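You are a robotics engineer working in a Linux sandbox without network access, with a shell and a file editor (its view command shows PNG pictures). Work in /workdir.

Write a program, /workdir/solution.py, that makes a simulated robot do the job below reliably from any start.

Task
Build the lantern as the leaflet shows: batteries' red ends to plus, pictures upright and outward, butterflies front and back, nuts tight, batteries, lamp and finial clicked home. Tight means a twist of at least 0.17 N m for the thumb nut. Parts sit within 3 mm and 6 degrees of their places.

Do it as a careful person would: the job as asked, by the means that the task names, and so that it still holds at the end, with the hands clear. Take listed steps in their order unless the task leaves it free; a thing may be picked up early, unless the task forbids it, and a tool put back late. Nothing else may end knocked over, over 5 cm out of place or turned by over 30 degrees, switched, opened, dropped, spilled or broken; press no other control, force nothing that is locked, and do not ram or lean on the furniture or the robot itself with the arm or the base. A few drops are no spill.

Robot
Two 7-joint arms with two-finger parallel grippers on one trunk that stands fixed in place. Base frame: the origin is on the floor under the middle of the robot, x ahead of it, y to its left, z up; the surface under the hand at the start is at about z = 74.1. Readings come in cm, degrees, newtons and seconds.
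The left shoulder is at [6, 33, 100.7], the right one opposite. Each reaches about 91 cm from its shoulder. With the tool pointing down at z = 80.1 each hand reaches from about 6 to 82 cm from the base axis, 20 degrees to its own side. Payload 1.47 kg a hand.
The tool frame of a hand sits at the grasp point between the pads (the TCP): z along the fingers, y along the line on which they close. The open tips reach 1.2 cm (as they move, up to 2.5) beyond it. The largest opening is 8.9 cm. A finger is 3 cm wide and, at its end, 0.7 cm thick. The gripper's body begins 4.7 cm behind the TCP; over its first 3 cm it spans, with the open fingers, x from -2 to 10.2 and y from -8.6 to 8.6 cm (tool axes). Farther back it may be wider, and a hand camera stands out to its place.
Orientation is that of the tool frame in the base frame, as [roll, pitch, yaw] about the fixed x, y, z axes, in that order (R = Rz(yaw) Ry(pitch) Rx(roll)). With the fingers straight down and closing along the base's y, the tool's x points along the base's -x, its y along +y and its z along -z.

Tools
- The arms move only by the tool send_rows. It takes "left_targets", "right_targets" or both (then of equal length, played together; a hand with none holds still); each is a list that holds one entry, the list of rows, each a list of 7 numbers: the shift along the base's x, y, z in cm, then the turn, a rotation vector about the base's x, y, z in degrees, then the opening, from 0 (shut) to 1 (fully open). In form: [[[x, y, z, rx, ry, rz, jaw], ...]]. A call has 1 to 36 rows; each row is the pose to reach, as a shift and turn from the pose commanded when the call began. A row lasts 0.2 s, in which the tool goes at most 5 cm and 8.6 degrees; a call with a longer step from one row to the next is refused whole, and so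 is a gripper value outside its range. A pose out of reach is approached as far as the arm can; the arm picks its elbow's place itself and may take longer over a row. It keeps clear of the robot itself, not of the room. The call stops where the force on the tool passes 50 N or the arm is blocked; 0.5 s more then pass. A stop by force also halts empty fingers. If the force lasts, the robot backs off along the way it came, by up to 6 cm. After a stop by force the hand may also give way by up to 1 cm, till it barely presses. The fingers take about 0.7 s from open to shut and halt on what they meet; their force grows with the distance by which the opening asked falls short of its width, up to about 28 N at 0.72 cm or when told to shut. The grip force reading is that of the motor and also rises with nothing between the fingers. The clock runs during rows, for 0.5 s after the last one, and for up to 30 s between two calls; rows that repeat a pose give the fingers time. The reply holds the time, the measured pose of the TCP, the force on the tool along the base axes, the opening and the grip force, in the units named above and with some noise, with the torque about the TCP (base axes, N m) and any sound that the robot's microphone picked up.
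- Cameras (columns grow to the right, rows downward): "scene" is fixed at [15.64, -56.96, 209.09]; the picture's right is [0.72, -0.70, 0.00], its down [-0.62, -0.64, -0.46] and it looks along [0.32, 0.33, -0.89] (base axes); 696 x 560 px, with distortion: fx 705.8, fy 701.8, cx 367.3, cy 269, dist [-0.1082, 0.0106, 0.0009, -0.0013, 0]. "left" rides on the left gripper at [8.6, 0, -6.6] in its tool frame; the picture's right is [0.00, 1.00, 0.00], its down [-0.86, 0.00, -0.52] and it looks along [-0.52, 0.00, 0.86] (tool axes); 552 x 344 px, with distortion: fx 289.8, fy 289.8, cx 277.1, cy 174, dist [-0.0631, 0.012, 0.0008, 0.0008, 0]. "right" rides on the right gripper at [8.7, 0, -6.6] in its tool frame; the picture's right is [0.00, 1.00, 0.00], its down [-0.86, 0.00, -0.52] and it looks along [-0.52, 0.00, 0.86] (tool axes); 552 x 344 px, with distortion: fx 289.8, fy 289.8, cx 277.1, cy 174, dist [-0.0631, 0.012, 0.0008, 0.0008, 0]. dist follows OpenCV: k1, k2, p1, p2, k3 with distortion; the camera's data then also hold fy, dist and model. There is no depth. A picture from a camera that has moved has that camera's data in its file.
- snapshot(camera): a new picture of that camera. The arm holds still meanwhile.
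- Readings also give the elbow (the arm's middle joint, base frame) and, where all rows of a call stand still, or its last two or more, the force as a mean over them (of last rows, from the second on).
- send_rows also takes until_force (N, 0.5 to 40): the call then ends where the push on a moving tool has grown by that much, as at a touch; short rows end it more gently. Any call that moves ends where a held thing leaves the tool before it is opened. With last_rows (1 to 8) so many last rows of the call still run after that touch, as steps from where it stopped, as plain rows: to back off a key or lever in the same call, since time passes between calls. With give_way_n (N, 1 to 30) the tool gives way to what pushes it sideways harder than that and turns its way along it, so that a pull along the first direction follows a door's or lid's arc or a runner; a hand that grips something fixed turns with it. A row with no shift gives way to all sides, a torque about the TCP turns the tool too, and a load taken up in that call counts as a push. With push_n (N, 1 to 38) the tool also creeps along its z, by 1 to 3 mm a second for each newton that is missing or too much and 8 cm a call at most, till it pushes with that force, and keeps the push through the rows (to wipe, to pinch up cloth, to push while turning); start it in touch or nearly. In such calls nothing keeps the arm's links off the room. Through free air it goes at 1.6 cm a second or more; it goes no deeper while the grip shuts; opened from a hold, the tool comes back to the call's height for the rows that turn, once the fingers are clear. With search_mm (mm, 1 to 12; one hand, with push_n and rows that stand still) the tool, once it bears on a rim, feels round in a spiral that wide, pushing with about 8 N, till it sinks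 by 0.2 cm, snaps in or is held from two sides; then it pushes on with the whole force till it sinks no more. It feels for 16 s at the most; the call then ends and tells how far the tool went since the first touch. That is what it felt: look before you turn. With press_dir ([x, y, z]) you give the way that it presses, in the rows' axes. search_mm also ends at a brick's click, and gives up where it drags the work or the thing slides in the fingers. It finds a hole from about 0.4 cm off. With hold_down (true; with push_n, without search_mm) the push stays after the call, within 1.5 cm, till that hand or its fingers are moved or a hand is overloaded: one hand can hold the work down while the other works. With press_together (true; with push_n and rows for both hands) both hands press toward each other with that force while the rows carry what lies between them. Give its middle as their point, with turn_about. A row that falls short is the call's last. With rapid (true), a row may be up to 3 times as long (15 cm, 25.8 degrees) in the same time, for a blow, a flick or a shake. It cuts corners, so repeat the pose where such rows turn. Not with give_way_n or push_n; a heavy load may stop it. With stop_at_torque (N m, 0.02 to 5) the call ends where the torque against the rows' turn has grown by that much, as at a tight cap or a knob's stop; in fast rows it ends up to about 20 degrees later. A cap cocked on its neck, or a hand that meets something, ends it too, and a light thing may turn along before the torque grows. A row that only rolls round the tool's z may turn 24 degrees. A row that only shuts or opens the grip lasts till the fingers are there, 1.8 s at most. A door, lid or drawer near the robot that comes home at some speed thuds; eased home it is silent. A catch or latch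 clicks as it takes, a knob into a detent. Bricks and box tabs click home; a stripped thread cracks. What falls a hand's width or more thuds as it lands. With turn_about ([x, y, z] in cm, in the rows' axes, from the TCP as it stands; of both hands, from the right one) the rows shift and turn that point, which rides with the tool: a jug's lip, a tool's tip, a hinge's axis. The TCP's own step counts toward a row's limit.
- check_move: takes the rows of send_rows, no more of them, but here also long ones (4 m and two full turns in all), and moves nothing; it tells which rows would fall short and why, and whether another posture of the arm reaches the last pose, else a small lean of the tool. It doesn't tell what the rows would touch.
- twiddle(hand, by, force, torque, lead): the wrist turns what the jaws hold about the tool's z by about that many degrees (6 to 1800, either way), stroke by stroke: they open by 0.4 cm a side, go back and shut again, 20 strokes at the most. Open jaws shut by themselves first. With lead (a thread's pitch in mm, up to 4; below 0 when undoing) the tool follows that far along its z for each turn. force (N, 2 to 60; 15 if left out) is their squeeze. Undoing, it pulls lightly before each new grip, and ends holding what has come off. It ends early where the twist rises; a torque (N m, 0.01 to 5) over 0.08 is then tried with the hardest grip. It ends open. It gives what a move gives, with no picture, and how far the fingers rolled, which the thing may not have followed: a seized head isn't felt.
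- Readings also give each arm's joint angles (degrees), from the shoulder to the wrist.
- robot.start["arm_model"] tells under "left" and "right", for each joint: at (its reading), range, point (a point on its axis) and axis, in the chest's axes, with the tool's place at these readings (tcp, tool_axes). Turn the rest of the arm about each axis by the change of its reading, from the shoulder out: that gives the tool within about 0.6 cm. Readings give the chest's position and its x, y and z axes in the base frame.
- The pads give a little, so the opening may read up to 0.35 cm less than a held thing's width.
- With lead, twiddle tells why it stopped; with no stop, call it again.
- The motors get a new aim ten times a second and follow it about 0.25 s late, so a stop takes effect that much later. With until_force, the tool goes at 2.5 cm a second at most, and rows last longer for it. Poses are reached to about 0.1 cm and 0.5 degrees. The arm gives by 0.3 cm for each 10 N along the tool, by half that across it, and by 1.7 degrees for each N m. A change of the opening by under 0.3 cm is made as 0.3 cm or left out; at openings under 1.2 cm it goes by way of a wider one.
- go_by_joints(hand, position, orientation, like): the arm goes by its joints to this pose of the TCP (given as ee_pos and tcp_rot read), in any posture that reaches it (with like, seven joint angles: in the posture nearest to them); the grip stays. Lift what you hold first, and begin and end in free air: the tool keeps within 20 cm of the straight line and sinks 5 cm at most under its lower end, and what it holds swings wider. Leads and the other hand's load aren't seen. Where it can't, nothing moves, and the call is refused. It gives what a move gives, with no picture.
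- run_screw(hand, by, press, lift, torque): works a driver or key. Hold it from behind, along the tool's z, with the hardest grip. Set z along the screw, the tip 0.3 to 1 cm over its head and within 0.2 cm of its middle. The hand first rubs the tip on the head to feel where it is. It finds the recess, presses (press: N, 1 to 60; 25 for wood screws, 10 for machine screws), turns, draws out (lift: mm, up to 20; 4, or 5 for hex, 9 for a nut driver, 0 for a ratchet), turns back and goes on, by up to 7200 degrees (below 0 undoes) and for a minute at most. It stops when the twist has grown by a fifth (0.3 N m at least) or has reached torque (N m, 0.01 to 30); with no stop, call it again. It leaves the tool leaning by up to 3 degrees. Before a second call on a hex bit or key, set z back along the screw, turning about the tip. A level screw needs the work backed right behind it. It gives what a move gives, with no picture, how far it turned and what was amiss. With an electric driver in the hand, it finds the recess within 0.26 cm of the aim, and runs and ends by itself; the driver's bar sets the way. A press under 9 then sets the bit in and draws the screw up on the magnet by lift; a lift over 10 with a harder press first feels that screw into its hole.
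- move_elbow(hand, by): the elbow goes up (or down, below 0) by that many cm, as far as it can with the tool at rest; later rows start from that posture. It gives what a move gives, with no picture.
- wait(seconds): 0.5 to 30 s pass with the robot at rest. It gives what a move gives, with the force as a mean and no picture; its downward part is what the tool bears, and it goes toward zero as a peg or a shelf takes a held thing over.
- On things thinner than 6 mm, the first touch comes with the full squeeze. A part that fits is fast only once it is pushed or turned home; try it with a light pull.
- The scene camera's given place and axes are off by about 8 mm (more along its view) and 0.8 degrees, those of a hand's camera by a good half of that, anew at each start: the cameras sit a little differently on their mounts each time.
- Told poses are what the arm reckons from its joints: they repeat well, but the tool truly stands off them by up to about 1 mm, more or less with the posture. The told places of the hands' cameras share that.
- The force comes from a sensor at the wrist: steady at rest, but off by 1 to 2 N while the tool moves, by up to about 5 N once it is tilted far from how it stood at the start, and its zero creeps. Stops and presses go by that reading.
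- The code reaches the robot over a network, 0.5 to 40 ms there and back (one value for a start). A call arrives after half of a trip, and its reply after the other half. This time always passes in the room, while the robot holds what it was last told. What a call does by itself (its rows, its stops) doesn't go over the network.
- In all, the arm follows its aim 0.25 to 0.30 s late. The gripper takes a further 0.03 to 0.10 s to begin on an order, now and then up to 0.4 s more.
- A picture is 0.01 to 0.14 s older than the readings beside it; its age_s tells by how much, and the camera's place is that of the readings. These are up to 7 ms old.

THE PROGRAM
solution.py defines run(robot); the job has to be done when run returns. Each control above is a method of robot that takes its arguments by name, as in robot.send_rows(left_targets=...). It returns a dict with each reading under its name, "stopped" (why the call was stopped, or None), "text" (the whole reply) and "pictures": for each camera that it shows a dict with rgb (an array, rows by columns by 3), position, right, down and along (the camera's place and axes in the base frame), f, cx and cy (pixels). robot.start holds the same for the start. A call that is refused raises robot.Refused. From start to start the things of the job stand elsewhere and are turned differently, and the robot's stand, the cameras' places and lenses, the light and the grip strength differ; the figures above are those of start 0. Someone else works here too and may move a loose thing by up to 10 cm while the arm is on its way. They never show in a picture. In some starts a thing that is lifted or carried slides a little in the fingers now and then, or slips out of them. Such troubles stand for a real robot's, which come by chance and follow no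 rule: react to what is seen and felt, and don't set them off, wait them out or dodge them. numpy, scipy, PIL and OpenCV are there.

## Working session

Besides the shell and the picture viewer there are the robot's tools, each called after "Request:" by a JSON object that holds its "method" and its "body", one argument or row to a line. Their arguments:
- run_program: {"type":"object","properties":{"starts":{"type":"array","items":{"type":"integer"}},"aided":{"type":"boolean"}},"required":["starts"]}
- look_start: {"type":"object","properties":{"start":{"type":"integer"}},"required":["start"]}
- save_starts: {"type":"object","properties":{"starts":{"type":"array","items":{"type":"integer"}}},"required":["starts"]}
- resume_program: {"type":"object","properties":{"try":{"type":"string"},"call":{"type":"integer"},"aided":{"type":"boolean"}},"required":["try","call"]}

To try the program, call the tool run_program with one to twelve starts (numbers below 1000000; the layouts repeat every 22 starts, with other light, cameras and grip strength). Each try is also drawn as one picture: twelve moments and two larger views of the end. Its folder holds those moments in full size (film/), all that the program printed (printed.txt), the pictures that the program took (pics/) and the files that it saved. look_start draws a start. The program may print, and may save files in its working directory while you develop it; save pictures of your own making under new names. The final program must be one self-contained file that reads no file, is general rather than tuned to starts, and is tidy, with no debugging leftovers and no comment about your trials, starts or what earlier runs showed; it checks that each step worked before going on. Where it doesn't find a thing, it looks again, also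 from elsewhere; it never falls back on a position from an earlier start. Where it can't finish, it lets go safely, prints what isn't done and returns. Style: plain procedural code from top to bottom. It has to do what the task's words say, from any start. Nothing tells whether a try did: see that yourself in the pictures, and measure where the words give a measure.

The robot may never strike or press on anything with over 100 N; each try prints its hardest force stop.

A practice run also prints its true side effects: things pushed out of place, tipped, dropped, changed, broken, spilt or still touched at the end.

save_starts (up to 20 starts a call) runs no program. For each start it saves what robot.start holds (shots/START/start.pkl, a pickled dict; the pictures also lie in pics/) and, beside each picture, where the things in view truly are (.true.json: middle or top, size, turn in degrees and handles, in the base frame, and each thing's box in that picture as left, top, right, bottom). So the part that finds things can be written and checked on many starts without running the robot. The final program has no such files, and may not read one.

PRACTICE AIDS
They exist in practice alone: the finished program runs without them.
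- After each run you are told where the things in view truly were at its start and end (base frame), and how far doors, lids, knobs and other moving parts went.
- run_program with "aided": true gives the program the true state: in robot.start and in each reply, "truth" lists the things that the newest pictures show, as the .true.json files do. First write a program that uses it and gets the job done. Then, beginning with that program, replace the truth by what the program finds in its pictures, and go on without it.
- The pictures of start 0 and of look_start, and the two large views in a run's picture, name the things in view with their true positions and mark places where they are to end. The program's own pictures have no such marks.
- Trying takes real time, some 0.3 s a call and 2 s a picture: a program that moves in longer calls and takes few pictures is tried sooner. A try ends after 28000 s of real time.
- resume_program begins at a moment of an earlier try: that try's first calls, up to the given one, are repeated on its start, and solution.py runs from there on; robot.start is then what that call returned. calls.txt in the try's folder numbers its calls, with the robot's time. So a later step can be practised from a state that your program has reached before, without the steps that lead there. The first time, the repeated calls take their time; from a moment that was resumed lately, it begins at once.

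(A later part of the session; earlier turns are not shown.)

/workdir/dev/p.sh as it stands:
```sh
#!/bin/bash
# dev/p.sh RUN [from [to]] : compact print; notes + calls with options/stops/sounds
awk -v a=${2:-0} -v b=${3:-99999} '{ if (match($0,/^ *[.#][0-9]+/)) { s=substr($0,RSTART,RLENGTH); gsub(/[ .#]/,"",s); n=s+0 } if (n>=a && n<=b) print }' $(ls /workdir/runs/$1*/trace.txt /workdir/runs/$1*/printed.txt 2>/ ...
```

Request:
{"method": "run_program", "body": {
  "starts": [2,3,5,7,8,9,10,12],
  "aided": true
}}

```text
start 2: the program ran to its end; ended at 559 s after 372 calls; force stops 0; side effects: lantern panel is still touched; picture: runs/017_start2/film.png
truly, at the start (base frame, cm): lantern base middle [65.7, -3.4, 80.7], turned -83.0 degrees; amber shade middle [54.0, -40.0, 76.9], turned 99.0 degrees; grooved post middle [59.1, 16.2, 78.9], turned -114.0 degrees; grooved post middle [66.3, 13.1, 78.9], turned -86.0 degrees; grooved post middle [67.0, 19.4, 78.9], turned -69.0 degrees; grooved post middle [63.0, 27.2, 78.9], turned -81.0 degrees; butterfly panel middle [74.9, 2.3, 79.3], turned -82.0 degrees; tulip panel middle [73.4, 12.8, 79.3], turned -82.0 degrees; butterfly panel middle [79.9, 13.7, 79.3], turned -82.0 degrees; tulip panel middle [81.4, 3.2, 79.3], turned -82.0 degrees; top frame middle [76.5, -19.4, 74.8], turned -78.0 degrees; lantern roof middle [79.1, -40.3, 76.9], turned -168.0 degrees; battery middle [70.8, 30.1, 75.0], turned 98.0 degrees; battery middle [49.9, -10.0, 75.0], turned -76.0 degrees; lamp unit middle [51.3, -21.9, 76.7], turned -154.0 degrees; thumb nut middle [63.5, -18.8, 75.0], turned -162.0 degrees
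truly, at the end (base frame, cm): lantern base middle [40.2, 3.6, 80.7], turned -44.0 degrees; amber shade middle [40.3, 3.6, 81.0], turned -20.0 degrees; grooved post middle [33.8, 3.5, 80.3], turned -134.0 degrees; grooved post middle [40.3, -3.0, 80.3], turned 136.0 degrees; grooved post middle [40.2, 10.0, 80.3], turned 135.0 degrees; grooved post middle [46.7, 3.7, 80.3], turned 48.0 degrees; butterfly panel middle [37.0, 0.2, 80.5], turned -45.0 degrees; tulip panel middle [43.6, 0.2, 80.5], turned 46.0 degrees; butterfly panel middle [43.5, 6.9, 80.5], turned 136.0 degrees; tulip panel middle [70.1, 7.8, 114.7], turned -82.0 degrees; top frame middle [76.5, -19.4, 74.8], turned -78.0 degrees; lantern roof middle [79.1, -40.3, 76.9], turned -168.0 degrees; lamp unit middle [40.2, 3.6, 78.5], turned 136.0 degrees; thumb nut middle [63.5, -18.8, 75.0], turned -162.0 degrees; thumb nut middle [64.9, -33.3, 75.0], turned -108.0 degrees; thumb nut middle [58.3, -32.6, 75.0], turned -93.0 degrees
build
    recover(shop)
    ~~~~~~~^^^^^^
  File "solution.py", line 1317, in recover
    raise RuntimeError("no recovery")
RuntimeError: no recovery

start 3: the program ran to its end; ended at 1306 s after 495 calls; force stops 0; side effects: none; picture: runs/017_start3/film.png
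truly, at the start (base frame, cm): lantern base middle [62.1, 7.8, 80.7], turned -80.0 degrees; amber shade middle [73.8, -19.1, 76.9], turned 145.0 degrees; grooved post middle [54.9, 26.2, 78.9], turned -85.0 degrees; grooved post middle [46.4, 25.5, 78.9], turned -71.0 degrees; grooved post middle [58.9, 28.9, 78.9], turned -59.0 degrees; grooved post middle [52.6, 31.2, 78.9], turned -105.0 degrees; butterfly panel middle [72.1, 12.4, 79.2], turned -80.0 degrees; tulip panel middle [70.3, 22.9, 79.2], turned -80.0 degrees; butterfly panel middle [76.9, 24.0, 79.2], turned -80.0 degrees; tulip panel middle [78.6, 13.5, 79.2], turned -80.0 degrees; top frame middle [75.6, -5.9, 74.8], turned -78.0 degrees; lantern roof middle [51.0, -34.3, 76.8], turned -162.0 degrees; battery middle [40.3, 12.9, 75.0], turned 51.0 degrees; battery middle [57.0, 42.2, 75.0], turned 79.0 degrees; lamp unit middle [58.9, -8.1, 76.7], turned 98.0 degrees; thumb nut middle [60.5, -15.3, 75.0], turned -118.0 degrees
truly, at the end (base frame, cm): lantern base middle [39.5, -4.5, 80.7], turned -48.0 degrees; amber shade middle [39.6, -4.6, 81.0], turned -67.0 degrees; grooved post middle [39.2, -11.1, 80.3], turned -48.0 degrees; grooved post middle [33.1, -4.2, 80.3], turned 132.0 degrees; grooved post middle [39.8, 1.9, 80.3], turned -138.0 degrees; grooved post middle [46.0, -4.8, 80.3], turned -49.0 degrees; butterfly panel middle [36.1, -7.7, 80.4], turned -48.0 degrees; tulip panel middle [42.6, -8.0, 80.4], turned 43.0 degrees; butterfly panel middle [43.0, -1.4, 80.4], turned 132.0 degrees; tulip panel middle [36.4, -1.1, 80.4], turned -138.0 degrees; top frame middle [39.6, -4.5, 85.4], turned -48.0 degrees; lantern roof middle [39.7, -4.5, 87.8], turned -104.0 degrees; lamp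 unit middle [39.5, -4.5, 78.5], turned 132.0 degrees; thumb nut middle [33.0, -4.2, 86.6], turned 146.0 degrees; thumb nut middle [46.0, -4.8, 86.6], turned 173.0 degrees; thumb nut middle [39.8, 2.0, 86.6], turned -117.0 degrees

start 5: the program ran to its end; ended at 141 s after 95 calls; force stops 0; side effects: none; picture: runs/017_start5/film.png
truly, at the start (base frame, cm): lantern base middle [53.5, -10.9, 80.2], turned -24.0 degrees; amber shade middle [70.8, -13.4, 76.4], turned -153.0 degrees; grooved post middle [50.3, 9.2, 78.4], turned -131.0 degrees; grooved post middle [61.6, 13.2, 78.4], turned -118.0 degrees; grooved post middle [68.3, 19.9, 78.4], turned -101.0 degrees; grooved post middle [69.8, 24.2, 78.4], turned -103.0 degrees; butterfly panel middle [67.3, -2.5, 78.7], turned -90.0 degrees; tulip panel middle [67.3, 8.1, 78.7], turned -90.0 degrees; butterfly panel middle [73.9, 8.1, 78.7], turned -90.0 degrees; tulip panel middle [73.9, -2.5, 78.7], turned -90.0 degrees; top frame middle [71.5, -27.5, 74.3], turned -86.0 degrees; lantern roof middle [64.4, -49.8, 76.3], turned -171.0 degrees; battery middle [76.8, -12.1, 74.5], turned 106.0 degrees; battery middle [37.9, -12.8, 74.5], turned 66.0 degrees; lamp unit middle [46.5, -45.8, 76.2], turned -21.0 degrees; thumb nut middle [56.1, -23.0, 74.5], turned -15.0 degrees
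truly, at the end (base frame, cm): lantern base middle [42.0, 0.0, 80.2], turned -45.0 degrees; amber shade middle [70.8, -13.4, 76.4], turned -153.0 degrees; grooved post middle [50.3, 9.2, 78.4], turned -131.0 degrees; grooved post middle [61.6, 13.2, 78.4], turned -118.0 degrees; grooved post middle [68.3, 19.9, 78.4], turned -101.0 degrees; grooved post middle [69.8, 24.2, 78.4], turned -103.0 degrees; butterfly panel middle [67.3, -2.5, 78.7], turned -90.0 degrees; tulip panel middle [67.3, 8.1, 78.7], turned -90.0 degrees; butterfly panel middle [73.9, 8.1, 78.7], turned -90.0 degrees; tulip panel middle [73.9, -2.5, 78.7], turned -90.0 degrees; top frame middle [71.5, -27.5, 74.3], turned -86.0 degrees; lantern roof middle [64.4, -49.8, 76.3], turned -171.0 degrees; battery middle [76.8, -12.1, 74.5], turned 106.0 degrees; battery middle [41.0, -1.0, 76.7], turned -45.0 degrees; lamp unit middle [46.5, -45.8, 76.2], turned -21.0 degrees; thumb nut middle [56.1, -23.0, 74.5], turned -15.0 degrees
build
    recover(shop)
    ~~~~~~~^^^^^^
  File "solution.py", line 1317, in recover
    raise RuntimeError("no recovery")
RuntimeError: no recovery

start 7: the program ran to its end; ended at 1332 s after 528 calls; force stops 0; side effects: none; picture: runs/017_start7/film.png
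truly, at the start (base frame, cm): lantern base middle [55.2, 3.3, 79.5], turned -132.0 degrees; amber shade middle [72.5, -12.6, 75.7], turned 12.0 degrees; grooved post middle [67.5, 32.0, 77.7], turned -115.0 degrees; grooved post middle [56.0, 31.5, 77.7], turned -78.0 degrees; grooved post middle [72.9, 34.1, 77.7], turned -106.0 degrees; grooved post middle [62.1, 38.1, 77.7], turned -98.0 degrees; butterfly panel middle [70.7, 10.4, 78.1], turned -83.0 degrees; tulip panel middle [69.3, 20.9, 78.1], turned -83.0 degrees; butterfly panel middle [75.8, 21.7, 78.1], turned -83.0 degrees; tulip panel middle [77.2, 11.2, 78.1], turned -83.0 degrees; top frame middle [81.7, -8.2, 73.6], turned -164.0 degrees; lantern roof middle [44.3, -17.5, 75.6], turned 20.0 degrees; battery middle [44.2, 21.3, 73.8], turned 71.0 degrees; battery middle [78.5, 38.1, 73.8], turned -147.0 degrees; lamp unit middle [57.4, -12.2, 75.5], turned 79.0 degrees; thumb nut middle [67.4, -14.3, 73.8], turned -63.0 degrees
truly, at the end (base frame, cm): lantern base middle [41.3, 2.0, 79.5], turned -142.0 degrees; amber shade middle [41.4, 2.1, 79.8], turned 133.0 degrees; grooved post middle [40.6, -4.5, 79.1], turned -142.0 degrees; grooved post middle [42.1, 8.4, 79.1], turned 128.0 degrees; grooved post middle [47.8, 1.3, 79.1], turned 39.0 degrees; grooved post middle [34.8, 2.8, 79.1], turned 128.0 degrees; butterfly panel middle [38.4, 5.6, 79.3], turned -142.0 degrees; tulip panel middle [37.7, -0.9, 79.3], turned -51.0 degrees; butterfly panel middle [44.3, -1.6, 79.3], turned 38.0 degrees; tulip panel middle [45.0, 4.9, 79.3], turned 129.0 degrees; top frame middle [41.3, 2.0, 84.2], turned -141.0 degrees; lantern roof middle [41.4, 2.0, 86.6], turned 72.0 degrees; lamp unit middle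 [41.3, 2.0, 77.3], turned 38.0 degrees; thumb nut middle [40.6, -4.4, 85.4], turned -54.0 degrees; thumb nut middle [42.1, 8.5, 85.4], turned 22.0 degrees; thumb nut middle [34.9, 2.8, 85.4], turned 86.0 degrees

start 8: the program ran to its end; ended at 77 s after 49 calls; force stops 0; side effects: none; picture: runs/017_start8/film.png
truly, at the start (base frame, cm): lantern base middle [38.8, -25.2, 80.2], turned 172.0 degrees; amber shade middle [49.6, -37.9, 76.4], turned 110.0 degrees; grooved post middle [74.3, 17.9, 78.4], turned -104.0 degrees; grooved post middle [73.6, 10.5, 78.4], turned -89.0 degrees; grooved post middle [68.9, 22.7, 78.4], turned -72.0 degrees; grooved post middle [72.5, 27.1, 78.4], turned -100.0 degrees; butterfly panel middle [68.5, -7.5, 78.7], turned -122.0 degrees; tulip panel middle [74.2, 1.4, 78.7], turned -122.0 degrees; butterfly panel middle [79.7, -2.1, 78.7], turned -122.0 degrees; tulip panel middle [74.1, -11.0, 78.7], turned -122.0 degrees; top frame middle [72.5, -24.7, 74.3], turned 169.0 degrees; lantern roof middle [71.0, -44.6, 76.3], turned 106.0 degrees; battery middle [62.2, 26.3, 74.5], turned -52.0 degrees; battery middle [87.0, 22.4, 74.5], turned 135.0 degrees; lamp unit middle [51.1, 0.0, 76.2], turned -168.0 degrees; thumb nut middle [59.3, -14.5, 74.5], turned -85.0 degrees
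truly, at the end (base frame, cm): lantern base middle [36.7, -14.7, 80.2], turned 141.0 degrees; amber shade middle [49.6, -37.9, 76.4], turned 110.0 degrees; grooved post middle [74.3, 17.9, 78.4], turned -104.0 degrees; grooved post middle [73.6, 10.5, 78.4], turned -89.0 degrees; grooved post middle [68.9, 22.7, 78.4], turned -72.0 degrees; grooved post middle [72.5, 27.1, 78.4], turned -100.0 degrees; butterfly panel middle [68.5, -7.5, 78.7], turned -122.0 degrees; tulip panel middle [74.2, 1.4, 78.7], turned -122.0 degrees; butterfly panel middle [79.7, -2.1, 78.7], turned -122.0 degrees; tulip panel middle [74.1, -11.0, 78.7], turned -122.0 degrees; top frame middle [72.5, -24.7, 74.3], turned 169.0 degrees; lantern roof middle [71.0, -44.6, 76.3], turned 106.0 degrees; battery middle [62.2, 26.3, 74.5], turned -52.0 degrees; battery middle [87.0, 22.4, 74.5], turned 135.0 degrees; lamp unit middle [51.1, 0.0, 76.2], turned -168.0 degrees; thumb nut middle [59.3, -14.5, 74.5], turned -85.0 degrees
^^^^^^^^^^^^^^^^^^^^^
  File "solution.py", line 884, in require
    raise RuntimeError(trouble)
RuntimeError: the hand was stopped on its way across

start 9: the program ran to its end; ended at 513 s after 357 calls; force stops 0; side effects: none; picture: runs/017_start9/film.png
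truly, at the start (base frame, cm): lantern base middle [43.4, 29.2, 79.4], turned 26.0 degrees; amber shade middle [70.0, -10.9, 75.6], turned -48.0 degrees; grooved post middle [64.1, 13.7, 77.6], turned -83.0 degrees; grooved post middle [57.0, 27.2, 77.6], turned -88.0 degrees; grooved post middle [60.8, 21.6, 77.6], turned -107.0 degrees; grooved post middle [61.3, 31.2, 77.6], turned -86.0 degrees; butterfly panel middle [68.7, 8.1, 78.0], turned -105.0 degrees; tulip panel middle [71.4, 18.3, 78.0], turned -105.0 degrees; butterfly panel middle [77.8, 16.7, 78.0], turned -105.0 degrees; tulip panel middle [75.1, 6.4, 78.0], turned -105.0 degrees; top frame middle [42.5, 2.2, 73.5], turned -163.0 degrees; lantern roof middle [64.5, -20.7, 75.5], turned -58.0 degrees; battery middle [63.1, -5.2, 73.7], turned -122.0 degrees; battery middle [42.5, 14.2, 73.7], turned -14.0 degrees; lamp unit middle [36.9, -12.4, 75.4], turned -170.0 degrees; thumb nut middle [55.0, -14.0, 73.7], turned -92.0 degrees
truly, at the end (base frame, cm): lantern base middle [28.0, 16.2, 79.4], turned 45.0 degrees; amber shade middle [28.1, 16.1, 79.7], turned 85.0 degrees; grooved post middle [28.2, 22.7, 79.0], turned 134.0 degrees; grooved post middle [27.9, 9.7, 79.0], turned -136.0 degrees; grooved post middle [34.6, 16.1, 79.0], turned 44.0 degrees; grooved post middle [21.6, 16.3, 79.0], turned -136.0 degrees; butterfly panel middle [31.3, 12.9, 79.2], turned 44.0 degrees; tulip panel middle [31.4, 19.5, 79.2], turned 134.0 degrees; butterfly panel middle [42.2, -22.2, 73.2], turned -150.0 degrees; tulip panel middle [75.1, 6.4, 78.0], turned -105.0 degrees; top frame middle [42.5, 2.2, 73.5], turned -163.0 degrees; lantern roof middle [64.5, -20.7, 75.5], turned -58.0 degrees;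 lamp unit middle [28.0, 16.2, 77.2], turned -135.0 degrees; thumb nut middle [55.0, -14.0, 73.7], turned -92.0 degrees; thumb nut middle [63.3, -29.3, 73.7], turned -162.0 degrees; thumb nut middle [64.0, -39.1, 73.7], turned -97.0 degrees
build
    recover(shop)
    ~~~~~~~^^^^^^
  File "solution.py", line 1317, in recover
    raise RuntimeError("no recovery")
RuntimeError: no recovery

start 10: the program ran to its end; ended at 1318 s after 512 calls; force stops 0; side effects: none; picture: runs/017_start10/film.png
truly, at the start (base frame, cm): lantern base middle [52.1, 1.0, 81.0], turned 123.0 degrees; amber shade middle [70.1, -13.9, 77.2], turned -104.0 degrees; grooved post middle [64.0, 28.9, 79.2], turned -77.0 degrees; grooved post middle [57.8, 31.7, 79.2], turned -103.0 degrees; grooved post middle [54.6, 27.3, 79.2], turned -70.0 degrees; grooved post middle [48.6, 38.1, 79.2], turned -37.0 degrees; butterfly panel middle [74.9, 15.9, 79.6], turned -66.0 degrees; tulip panel middle [70.7, 25.6, 79.6], turned -66.0 degrees; butterfly panel middle [76.7, 28.2, 79.6], turned -66.0 degrees; tulip panel middle [81.0, 18.5, 79.6], turned -66.0 degrees; top frame middle [83.4, -3.3, 75.1], turned -75.0 degrees; lantern roof middle [74.9, -34.1, 77.1], turned 81.0 degrees; battery middle [43.4, 13.2, 75.3], turned -40.0 degrees; battery middle [75.1, 5.8, 75.3], turned 156.0 degrees; lamp unit middle [52.7, -16.6, 77.0], turned 1.0 degrees; thumb nut middle [64.9, -16.8, 75.3], turned -68.0 degrees
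truly, at the end (base frame, cm): lantern base middle [41.8, -2.3, 81.0], turned 131.0 degrees; amber shade middle [41.8, -2.3, 81.3], turned -3.0 degrees; grooved post middle [41.4, -8.8, 80.6], turned -49.0 degrees; grooved post middle [35.3, -1.8, 80.6], turned -49.0 degrees; grooved post middle [48.3, -2.8, 80.6], turned -49.0 degrees; grooved post middle [42.2, 4.2, 80.6], turned 130.0 degrees; butterfly panel middle [45.3, 0.8, 80.8], turned 131.0 degrees; tulip panel middle [38.8, 1.3, 80.8], turned -139.0 degrees; butterfly panel middle [38.3, -5.4, 80.8], turned -49.0 degrees; tulip panel middle [44.9, -5.8, 80.8], turned 41.0 degrees; top frame middle [41.7, -2.3, 85.7], turned 41.0 degrees; lantern roof middle [41.8, -2.3, 88.1], turned 122.0 degrees; lamp unit middle [41.8, -2.3, 78.8], turned -49.0 degrees; thumb nut middle [42.3, 4.2, 86.9], turned 30.0 degrees; thumb nut middle [48.3, -2.7, 86.9], turned 62.0 degrees; thumb nut middle [41.4, -8.8, 86.9], turned -77.0 degrees

start 12: the program ran to its end; ended at 437 s after 285 calls; force stops 0; side effects: lantern panel is still touched; picture: runs/017_start12/film.png
truly, at the start (base frame, cm): lantern base middle [48.5, -26.1, 79.8], turned 59.0 degrees; amber shade middle [61.2, -46.2, 76.0], turned -32.0 degrees; grooved post middle [68.0, 1.7, 78.0], turned -87.0 degrees; grooved post middle [57.3, 6.0, 78.0], turned -84.0 degrees; grooved post middle [62.4, 4.6, 78.0], turned -109.0 degrees; grooved post middle [69.5, 15.2, 78.0], turned -124.0 degrees; butterfly panel middle [77.7, -13.4, 78.3], turned -100.0 degrees; tulip panel middle [79.6, -2.9, 78.3], turned -100.0 degrees; butterfly panel middle [86.1, -4.1, 78.3], turned -100.0 degrees; tulip panel middle [84.2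, -14.5, 78.3], turned -100.0 degrees; top frame middle [77.5, -35.6, 73.9], turned -112.0 degrees; lantern roof middle [71.9, -48.5, 75.9], turned 86.0 degrees; battery middle [71.3, -23.4, 74.1], turned 4.0 degrees; battery middle [71.8, -16.6, 74.1], turned 120.0 degrees; lamp unit middle [60.0, -55.8, 75.8], turned -150.0 degrees; thumb nut middle [60.7, -30.7, 74.1], turned -71.0 degrees
truly, at the end (base frame, cm): lantern base middle [40.4, 2.2, 79.8], turned 45.0 degrees; amber shade middle [40.4, 2.2, 80.1], turned -13.0 degrees; grooved post middle [40.4, 8.7, 79.4], turned 44.0 degrees; grooved post middle [40.3, -4.3, 79.4], turned -135.0 degrees; grooved post middle [46.9, 2.2, 79.4], turned -45.0 degrees; grooved post middle [33.9, 2.2, 79.4], turned 44.0 degrees; tulip panel middle [70.0, -6.9, 113.8], turned -100.0 degrees; butterfly panel middle [86.1, -4.1, 78.3], turned -100.0 degrees; tulip panel middle [84.2, -14.5, 78.3], turned -100.0 degrees; top frame middle [77.5, -35.6, 73.9], turned -112.0 degrees; lantern roof middle [71.9, -48.5, 75.9], turned 86.0 degrees; lamp unit middle [40.4, 2.2, 77.6], turned -135.0 degrees; thumb nut middle [68.8, -57.1, 74.1], turned -42.0 degrees; battery rest middle [65.5, -6.2, 74.0], turned -100.0 degrees
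build
    recover(shop)
    ~~~~~~~^^^^^^
  File "solution.py", line 1317, in recover
    raise RuntimeError("no recovery")
RuntimeError: no recovery
```

```bash
cd /workdir; for d in runs/017_*; do r=${d#runs/}; echo "--- $r"; grep -E "TROUBLE|Error|END|STEP" $d/trace.txt | awk '/STEP/{s=$5" "$6; next} {print s": "$0}' | cut -c1-150; done
```

```text
--- 017_start10
18.0 finial: #510 t1318 END cpu 41.79
--- 017_start12
9.0 tulip: #281 t437 TROUBLE no free way was found
9.0 tulip:     raise RuntimeError("no free way was found")
9.0 tulip: RuntimeError: no free way was found
9.0 tulip:     raise RuntimeError("no recovery")
9.0 tulip: RuntimeError: no recovery
9.0 tulip: #281 t437 END cpu 24.77
--- 017_start2
11.0 tulip: #367 t559 TROUBLE no free way was found
11.0 tulip:     raise RuntimeError("no free way was found")
11.0 tulip: RuntimeError: no free way was found
11.0 tulip:     raise RuntimeError("no recovery")
11.0 tulip: RuntimeError: no recovery
11.0 tulip: #367 t559 END cpu 30.76
--- 017_start3
18.0 finial: #495 t1306 END cpu 39.22
--- 017_start5
1.0 battery: #95 t141 TROUBLE the battery cannot be reached
1.0 battery:     raise RuntimeError(f"the {part['kind']} cannot be reached")
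1.0 battery: RuntimeError: the battery cannot be reached
1.0 battery:     raise RuntimeError("no recovery")
1.0 battery: RuntimeError: no recovery
1.0 battery: #95 t141 END cpu 19.36
--- 017_start7
18.0 finial: #527 t1332 END cpu 45.46
--- 017_start8
:     raise RuntimeError(trouble)
: RuntimeError: the hand was stopped on its way across
: #49 t77 END cpu 16.21
--- 017_start9
10.0 butterfly: #357 t513 TROUBLE the butterfly was not found
10.0 butterfly:     raise RuntimeError(trouble)
10.0 butterfly: RuntimeError: the butterfly was not found
10.0 butterfly:     raise RuntimeError("no recovery")
10.0 butterfly: RuntimeError: no recovery
10.0 butterfly: #357 t513 END cpu 29.09
```

```bash
cd /workdir
ls -l --time-style=full-iso runs/017_*/trace.txt runs/017_*/film.png | awk '{print $7,$9}'; W=330 dev/p.sh 017_start3 335 | grep -v -E "lantern|carrier|near|load"; grep -h -E "heard|left the tool" runs/017_*/trace.txt | grep -v snap | cut -c1-170
```

```text
00:00:00.000000000 runs/017_start10/film.png
05:38:22.294165675 runs/017_start10/trace.txt
00:00:00.000000000 runs/017_start12/film.png
04:53:25.790067120 runs/017_start12/trace.txt
00:00:00.000000000 runs/017_start2/film.png
04:55:39.238071998 runs/017_start2/trace.txt
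00:00:00.000000000 runs/017_start3/film.png
05:33:39.698155347 runs/017_start3/trace.txt
00:00:00.000000000 runs/017_start5/film.png
04:49:10.810057801 runs/017_start5/trace.txt
00:00:00.000000000 runs/017_start7/film.png
05:37:32.266163847 runs/017_start7/trace.txt
00:00:00.000000000 runs/017_start8/film.png
04:48:11.562055635 runs/017_start8/trace.txt
00:00:00.000000000 runs/017_start9/film.png
04:54:34.922069647 runs/017_start9/trace.txt
   .341 send r {'until_force': 5} [36.73 -7.38 87.46] F [0.3 0.1 -0.5] T [-0.02 0.1 0.02] o 3.14 STOP
#341 t489 touch frame 0.01
#344 t491 seated frame 0.75 [0 0.01 -0.01 0.17 0.09 -0.04]
#344 t491 === STEP 13.0 nut cpu 26.28
#344 t491 plan nut right 4.07 0.26 2.24
   .360 send r {'until_force': 6} [33.26 -4.25 89.53] F [-2.6 0.1 -1.5] T [-0.08 0.15 0.01] o 2.28 STOP
#360 t514 touch nut 0.88
   .361 twid r {'by': 1800, 'force': 25, 'torque': 0.24, 'lead': 1.5} [33.13 -4.19 89.21] F [0.3 0.1 -0.9] T [0 0.05 0.02] o 3.46 fingers rolled: 1180.0 strokes: 7
#361 t577 twiddled 0.56
#362 t577 nut 0.65 [-0.28 0.14 0.25 0 0 0]
   .363 twid r {'by': 1800, 'force': 25, 'torque': 0.24, 'lead': 1.5} [33.06 -4.15 88.93] F [0.4 0.2 -1.1] T [-0.02 0.06 0.01] o 3.43 fingers rolled: 1080.0 strokes: 7
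#363 t647 twiddled 0.28
#364 t647 nut 0.11 [0.06 -0.02 0.5 0 0.0 0]
   .365 twid r {'by': 1800, 'force': 25, 'torque': 0.24, 'lead': 1.5} [33.04 -4.11 88.83] F [0.7 0.1 -1.4] T [0 0.1 0.02] o 3.43 fingers rolled: 183.0 strokes: 4 stopped: the twist at the wrist rose to the torque asked for
#365 t679 twiddled 0.18
#366 t679 nut 0.08 [-0.04 0.03 0 0 0 0]
#369 t690 tried [0.01 0 -0.01 -0.02 -0.2 -17.4]
#372 t693 seated nut 0.65 [-0.03 -0.05 -0.11 0.18 -0.23 0]
#372 t693 === STEP 14.0 nut cpu 28.78
#372 t693 plan nut right 4.16 0.11 2.24
   .388 send r {'until_force': 5} [39.24 -10.76 89.12] F [1.3 -0.3 -1.3] T [0.02 0.12 -0.01] o 2.28 STOP
#388 t712 touch nut 0.52
   .389 twid r {'by': 1800, 'force': 25, 'torque': 0.24, 'lead': 1.5} [39.3 -11.07 88.73] F [0.9 0.6 -1.6] T [-0.06 0.13 0.01] o 3.43 fingers rolled: 1000.0 strokes: 7
#389 t774 twiddled 0.13
#390 t774 nut 0.72 [0.1 -0.11 0.11 0 0.0 0]
   .391 twid r {'by': 1800, 'force': 25, 'torque': 0.24, 'lead': 1.5} [39.24 -11.21 88.43] F [1.3 0.5 -1.4] T [-0.06 0.2 0.02] o 3.43 fingers rolled: 910.0 strokes: 6
#391 t833 twiddled -0.17
#392 t833 nut 0.65 [0.14 -0.17 -0.17 0 0.0 0]
   .393 twid r {'by': 1800, 'force': 25, 'torque': 0.24, 'lead': 1.5} [39.26 -11.08 88.35] F [1.3 0.4 -1.6] T [-0.03 0.21 0.02] o 3.43 fingers rolled: 258.0 strokes: 4 stopped: the twist at the wrist rose to the torque asked for
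#393 t867 twiddled -0.25
#394 t867 nut 0.34 [0.09 -0.16 0.19 0 0.0 0]
#397 t881 tried [0.03 0 0.0 -0.01 -0.22 -17.7]
#400 t884 seated nut 0.73 [-0.03 -0.05 -0.12 0.18 -0.34 0]
#400 t884 === STEP 15.0 nut cpu 31.17
#400 t884 plan nut right 3.98 0.24 2.24
   .416 send r {'until_force': 5} [45.95 -4.97 89.17] F [1.8 0.1 -1.3] T [-0.03 0.22 -0.01] o 2.24 STOP
#416 t907 touch nut 0.38
   .417 twid r {'by': 1800, 'force': 25, 'torque': 0.24, 'lead': 1.5} [45.92 -4.93 88.88] F [1.6 0.6 -1.7] T [-0.07 0.23 0] o 3.43 fingers rolled: 1190.0 strokes: 7
#417 t970 twiddled 0.1
#418 t970 nut 0.77 [-0.04 0.07 0.17 0 0 0.0]
   .419 twid r {'by': 1800, 'force': 25, 'torque': 0.24, 'lead': 1.5} [45.97 -4.96 88.63] F [1.5 0.4 -1.4] T [-0.05 0.23 0] o 3.43 fingers rolled: 890.0 strokes: 6
#419 t1029 twiddled -0.16
#420 t1029 nut 0.75 [-0.01 0.04 -0.09 0 0 0]
   .421 twid r {'by': 1800, 'force': 25, 'torque': 0.24, 'lead': 1.5} [45.92 -4.9 88.61] F [1.7 0.6 -1.5] T [-0.07 0.27 0.01] o 3.43 fingers rolled: 85.0 strokes: 3 stopped: the twist at the wrist rose to the torque asked for
#421 t1052 twiddled -0.18
#422 t1052 nut 0.73 [-0.02 0.01 -0.06 0 0 0]
#425 t1065 tried [0.01 0.03 0 0.04 0.2 -17.8]
#428 t1068 seated nut 0.56 [-0.03 0.02 -0.06 -0.1 -0.02 0]
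#428 t1068 === STEP 16.0 nut cpu 33.68
#428 t1068 plan nut right 3.97 0.2 2.24
   .444 send r {'until_force': 5} [39.7 1.87 89.06] F [1.7 0.7 -0.9] T [-0.01 0.22 0.01] o 2.24 STOP
#444 t1092 touch nut 0.44
   .445 twid r {'by': 1800, 'force': 25, 'torque': 0.24, 'lead': 1.5} [39.8 1.91 88.85] F [1.4 0.4 -1.0] T [-0.04 0.22 0] o 3.43 fingers rolled: 1190.0 strokes: 7
#445 t1156 twiddled 0.22
#446 t1156 nut 0.77 [-0.06 0.07 0.22 0 0 0.0]
   .447 twid r {'by': 1800, 'force': 25, 'torque': 0.24, 'lead': 1.5} [39.91 1.93 88.49] F [1.5 -0.1 -1.0] T [0.05 0.25 0] o 3.43 fingers rolled: 890.0 strokes: 6
#447 t1215 twiddled -0.14
#448 t1215 nut 0.69 [0.03 0.04 0.08 0 0 0]
   .449 twid r {'by': 1800, 'force': 25, 'torque': 0.24, 'lead': 1.5} [39.81 1.94 88.37] F [1.3 -0.1 -1.0] T [0.04 0.22 0] o 3.43 fingers rolled: 85.0 strokes: 3 stopped: the twist at the wrist rose to the torque asked for
#449 t1238 twiddled -0.25
#450 t1238 nut 0.66 [-0.01 0.09 0.03 0 0 0]
#453 t1250 tried [-0.02 -0.01 0 0 0 -17.8]
#456 t1252 seated nut 0.58 [-0.04 0.01 -0.1 -0.17 -0.24 0]
#456 t1252 === STEP 17.0 roof cpu 36.42
#456 t1252 plan roof right 2.38 0.16 2.98
   .470 send r {'until_force': 5} [39.57 -4.55 90.3] F [1.5 0.9 -0.7] T [0.05 0.16 0] o 2.97 STOP
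#470 t1273 touch roof 0.0
#473 t1276 seated roof 0.67 [0.08 0 -0.08 0.12 -0.01 0]
#473 t1276 === STEP 18.0 finial cpu 38.19
#473 t1276 plan finial right 14.53 49.29 2.3
   .490 send r {'until_force': 5} [41.38 -3.59 92.28] F [1.1 0.3 0.6] T [-0.06 0.26 -0.02] o 2.41 STOP
#490 t1300 touch finial 0.36
   .491 send r {'push_n': 12, 'press_dir': [0, 0, -1]} [41.4 -3.56 92.21] F [-0.6 -1.6 11.5] T [-0.21 0.55 -0.01] o 2.41
#491 t1301 pushed 12.0 0.3
   .492 send r {'push_n': 22, 'press_dir': [0, 0, -1]} [41.46 -3.56 92.11] F [-0.4 -2.9 21.9] T [-0.28 0.71 0] o 2.41 heard: snap
#492 t1303 pushed 22.0 0.2
#495 t1306 seated finial 0.64 [0.08 0.03 0.13 -0.16 0.15 0]
#495 t1306 END cpu 39.22
   .268 send r  [43.92 -1.33 101.84] F [0.6 0.4 0.2] T [-0.07 0.09 0.0] o 8.32 heard: thud
   .49 go_b l  [38.91 -16.38 85.16] F [-3.1 0.0 0.9] T [0.08 -0.3 -0.01] o 0.0 stopped (left hand): the held thing left the tool; the commanded pose is now the measured o
```

```bash
cd /workdir; for s in 3 7 10; do grep -B1 -A3 "stop_at_torque" runs/017_start$s/trace.txt | grep -v -E "^--|tried" | sed -E "s/\{[^}]*\}//; s/send r +\[[^]]*\]//" | cut -c1-130 | paste - - - -| tr -s ' '; done; grep -h -E "twid r|twid l|touch nut" runs/017_start{7,10}/trace.txt | sed -E "s/\{[^}]*\}//;s/F \[.* o / o /" | cut -c1-150; grep -H -B3 -A6 "heard: thud" runs/017_start12/trace.txt | cut -d: -f2- | cut -c1-170;  PAT=. dev/p.sh 017_start9 305 322
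```

```text
 .368 F [0.6 0.3 -1.4] T [-0.01 0.08 0.01] o 2.24	 .369 F [0.5 0.1 -1.5] T [-0.01 0.07 0.16] o 2.24	 .370 F [0.8 0.2 -1.3] T [-0.01 0.11 0.01] o 2.77	 .371 F [0.7 0.4 -1.5] T [-0.02 0.09 0.01] o 2.77
 .396 F [1.2 0.4 -1.6] T [-0.05 0.23 0.02] o 2.24	 .397 F [1.0 0.4 -1.5] T [-0.05 0.19 0.03] o 2.24	 .398 F [1.3 0.5 -1.7] T [-0.05 0.21 0.02] o 2.71	 .399 F [1.3 0.5 -1.7] T [-0.05 0.2 0.01] o 2.71
 .424 F [-0.2 -1.3 -0.4] T [-0.08 0.28 -0.01] o 2.24	 .425 F [1.9 0.6 -1.2] T [0.03 0.26 0.12] o 2.24	 .426 F [1.8 0.5 -1.2] T [-0.05 0.28 0.01] o 2.77	 .427 F [1.6 0.7 -1.6] T [-0.09 0.25 0.01] o 2.77
 .452 F [1.4 0.2 -0.9] T [0.02 0.19 0.02] o 2.24	 .453 F [1.0 0.0 -0.9] T [0.0 0.17 0.12] o 2.24	 .454 F [1.4 0.1 -1.0] T [0.03 0.23 0.0] o 2.71	 .455 F [1.5 0.0 -0.9] T [0.03 0.24 0.01] o 2.71
 .370 F [0.8 -0.7 0.1] T [0.11 0.1 0.01] o 2.24	 .371 F [0.5 -0.8 -0.3] T [0.09 0.04 0.15] o 2.24	 .372 F [0.5 -0.5 -0.4] T [0.07 0.08 0.0] o 2.76	 .373 F [0.6 -0.1 0.1] T [0.01 0.08 0.0] o 2.76
 .398 F [1.0 -1.2 0.2] T [0.2 0.23 0.01] o 2.24	 .399 F [0.4 -0.2 0.1] T [0.07 0.09 0.02] o 2.28	 .400 F [0.8 -0.6 0.1] T [0.07 0.12 0.0] o 2.76	 .401 F [0.8 -0.2 0.1] T [0.03 0.1 0.0] o 2.76
 .425 F [0.5 -0.7 0.0] T [0.07 0.14 0.01] o 2.24	 .426 F [-0.3 -0.8 0.4] T [0.12 -0.08 0.14] o 2.24	 .427 F [0.0 -0.9 -0.2] T [0.13 -0.01 -0.01] o 2.72	 .428 F [0.0 -0.4 -0.1] T [0.06 -0.01 0.0] o 2.72
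 .471 F [0.0 -0.7 0.2] T [0.13 0.08 -0.04] o 2.24	 .472 F [-0.4 -0.9 -0.4] T [0.03 0.01 0.03] o 2.2 stopped in row 15 (right hand): the torque grew by the amount asked; the comm	 .473 F [0.4 -0.5 -0.1] T [0.08 0.04 0.0] o 2.72	 .474 F [0.1 -0.2 -0.5] T [0.03 -0.02 0.0] o 2.72
 .367 F [-0.6 0.1 0.4] T [-0.02 -0.11 -0.02] o 2.25	 .368 F [-0.3 0.1 0.5] T [0.0 -0.01 0.07] o 2.25	 .369 F [-0.5 0.2 0.1] T [-0.02 -0.08 -0.03] o 2.76	 .370 F [-0.4 0.1 -0.1] T [0.0 -0.06 -0.04] o 2.76
 .394 F [-0.3 0.0 -0.1] T [0.0 -0.06 -0.01] o 2.25	 .395 F [-0.4 0.0 -0.1] T [0.01 -0.07 0.1] o 2.25	 .396 F [-0.2 -0.2 0.0] T [0.03 -0.05 -0.04] o 2.76	 .397 F [-0.2 0.1 -0.5] T [-0.01 -0.04 -0.04] o 2.76
 .422 F [-0.2 0.0 -0.2] T [-0.02 -0.1 -0.01] o 2.25	 .423 F [-0.7 0.3 0.0] T [-0.04 -0.16 0.02] o 2.19	 .424 F [-0.4 -0.2 0.0] T [0.04 -0.09 -0.03] o 2.73	 .425 F [-0.3 -0.1 -0.3] T [0.03 -0.07 -0.04] o 2.73
 .468 F [0.5 2.8 -0.3] T [0.17 -0.1 -0.24] o 2.25	 .469 F [0.0 0.6 -0.8] T [-0.04 -0.04 0.04] o 2.19 stopped in row 15 (right hand): the torque grew by the amount asked; the com	 .470 F [0.1 0.5 -0.7] T [-0.07 0.0 -0.03] o 2.73	 .471 F [0.1 -0.2 -1.0] T [0.04 0.0 -0.03] o 2.73
#362 t509 touch nut 0.88
   .363 twid r  [42.12 8.88 88.17]  o 3.48 fingers rolled: 980.0 strokes: 6
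   .365 twid r  [42.18 8.95 87.83]  o 3.48 fingers rolled: 1080.0 strokes: 7
   .367 twid r  [42.14 8.94 87.79]  o 3.48 fingers rolled: 183.0 strokes: 4 stopped: the twist at the wrist rose to the torque asked for
#390 t702 touch nut 0.48
   .391 twid r  [35.48 2.35 87.71]  o 3.44 fingers rolled: 1150.0 strokes: 7
   .393 twid r  [35.4 2.39 87.35]  o 3.44 fingers rolled: 900.0 strokes: 6
   .395 twid r  [35.3 2.28 87.26]  o 3.44 fingers rolled: 133.0 strokes: 3 stopped: the twist at the wrist rose to the torque asked for
#417 t884 touch nut 0.42
   .418 twid r  [41.29 -4.43 87.54]  o 3.48 fingers rolled: 1200.0 strokes: 7
   .420 twid r  [40.68 -4.43 87.33]  o 3.48 fingers rolled: 890.0 strokes: 6
   .422 twid r  [40.66 -4.37 87.25]  o 3.44 fingers rolled: 85.0 strokes: 3 stopped: the twist at the wrist rose to the torque asked for
#463 t1092 touch nut 0.51
   .464 twid r  [47.77 1.3 87.75]  o 3.44 fingers rolled: 990.0 strokes: 7
   .466 twid r  [47.75 1.31 87.54]  o 3.44 fingers rolled: 890.0 strokes: 6
   .468 twid r  [47.73 1.33 87.29]  o 3.44 fingers rolled: 284.0 strokes: 4 stopped: the twist at the wrist rose to the torque asked for
#359 t500 touch nut 0.48
   .360 twid r  [48.64 -2.4 89.31]  o 3.45 fingers rolled: 1010.0 strokes: 7
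   .362 twid r  [48.66 -2.58 88.97]  o 3.45 fingers rolled: 890.0 strokes: 6
   .364 twid r  [48.63 -2.52 88.93]  o 3.45 fingers rolled: 269.0 strokes: 4 stopped: the twist at the wrist rose to the torque asked for
#386 t691 touch nut 0.95
   .387 twid r  [42.43 4.39 89.69]  o 3.45 fingers rolled: 1010.0 strokes: 7
   .389 twid r  [42.48 4.34 89.4]  o 3.45 fingers rolled: 1080.0 strokes: 7
   .391 twid r  [42.47 4.32 89.38]  o 3.45 fingers rolled: 183.0 strokes: 4 stopped: the twist at the wrist rose to the torque asked for
#414 t888 touch nut 0.46
   .415 twid r  [35.6 -1.9 89.07]  o 3.48 fingers rolled: 1180.0 strokes: 7
   .417 twid r  [35.5 -1.94 88.77]  o 3.45 fingers rolled: 910.0 strokes: 6
   .419 twid r  [35.5 -1.89 88.76]  o 3.45 fingers rolled: 85.0 strokes: 3 stopped: the twist at the wrist rose to the torque asked for
#460 t1091 touch nut 0.41
   .461 twid r  [41.41 -8.71 89.08]  o 3.48 fingers rolled: 1170.0 strokes: 7
   .463 twid r  [41.4 -8.8 88.8]  o 3.48 fingers rolled: 890.0 strokes: 6
   .465 twid r  [41.46 -8.84 88.75]  o 3.45 fingers rolled: 243.0 strokes: 6 stopped: the twist at the wrist rose to the torque asked for
 6} [43.98 -1.29 93.85] F [0.5 0.0 1.0] T [-0.02 0.08 -0.01] o 7.84 stopped in row 5 (right hand): the force on the tool changed by as much as was asked; the commanded po
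runs/017_start12/trace.txt-#266 t416 touch butterfly 9.16
runs/017_start12/trace.txt-   .267 send r  [43.89 -1.32 93.85] F [0.7 0.5 0.6] T [-0.09 0.12 0.0] o 8.32
   .268 send r  [43.92 -1.33 101.84] F [0.6 0.4 0.2] T [-0.07 0.09 0.0] o 8.32 heard: thud
runs/017_start12/trace.txt-#269 t419 lantern 0.49 [-0.0 -0.01 0.01 0.0 0.0 0.19]
runs/017_start12/trace.txt-#269 t419 seated butterfly 0.31 [-0.13 -0.08 0.42 0.3 -0.24 2.57]
runs/017_start12/trace.txt-#269 t419 === STEP 9.0 tulip cpu 24.11
runs/017_start12/trace.txt-#269 t419 plan tulip right 10.65 27.86 7.8
runs/017_start12/trace.txt-   .270 send r  [43.93 -1.32 101.86] F [0.4 0.4 0.3] T [-0.07 0.07 0.0] o 8.88
runs/017_start12/trace.txt-   .271 go_b r  [77.24 -2.53 89.82] F [0.6 0.9 -0.3] T [-0.11 0.08 -0.08] o 8.88
   .306 go_b l  [63.77 38.08 104.68] F [0.3 0.2 0.3] T [-0.01 0.05 0] o 8.88
   .308 go_b l  [62.16 14.77 104.67] F [0.5 0.2 0.2] T [0 0.08 0.01] o 8.88
   .310 go_b l  [52.49 -3.36 104.7] F [0.5 0.2 0.2] T [-0.03 0.09 0] o 8.88
   .312 go_b l  [35.77 6.29 104.64] F [-0.1 0.6 -0.1] T [-0.05 0.01 0.02] o 8.88
   .314 go_b l  [40.23 21.77 104.71] F [-0.2 0.7 -0.4] T [-0.08 -0.01 0.02] o 8.88
   .316 send r  [36.02 -39.97 106.0] F [-0.2 -0.1 -0.3] T [0.03 -0.03 0.01] o 8.88
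   .317 go_b l  [36.01 40.06 105.99] F [0.6 -0.2 0.3] T [0.05 0.1 0.01] o 8.88
   .318 go_b r  [41.85 -36.16 104.73] F [-0.3 0.2 0] T [-0.04 -0.05 0.01] o 8.88
   .320 go_b r  [63.77 -37.98 104.63] F [-0.2 -0.1 -0.5] T [0.02 -0.04 0] o 8.88
   .322 go_b r  [62.1 -14.78 104.67] F [0.1 -0.4 -0.1] T [0.06 0.02 0] o 8.88
```

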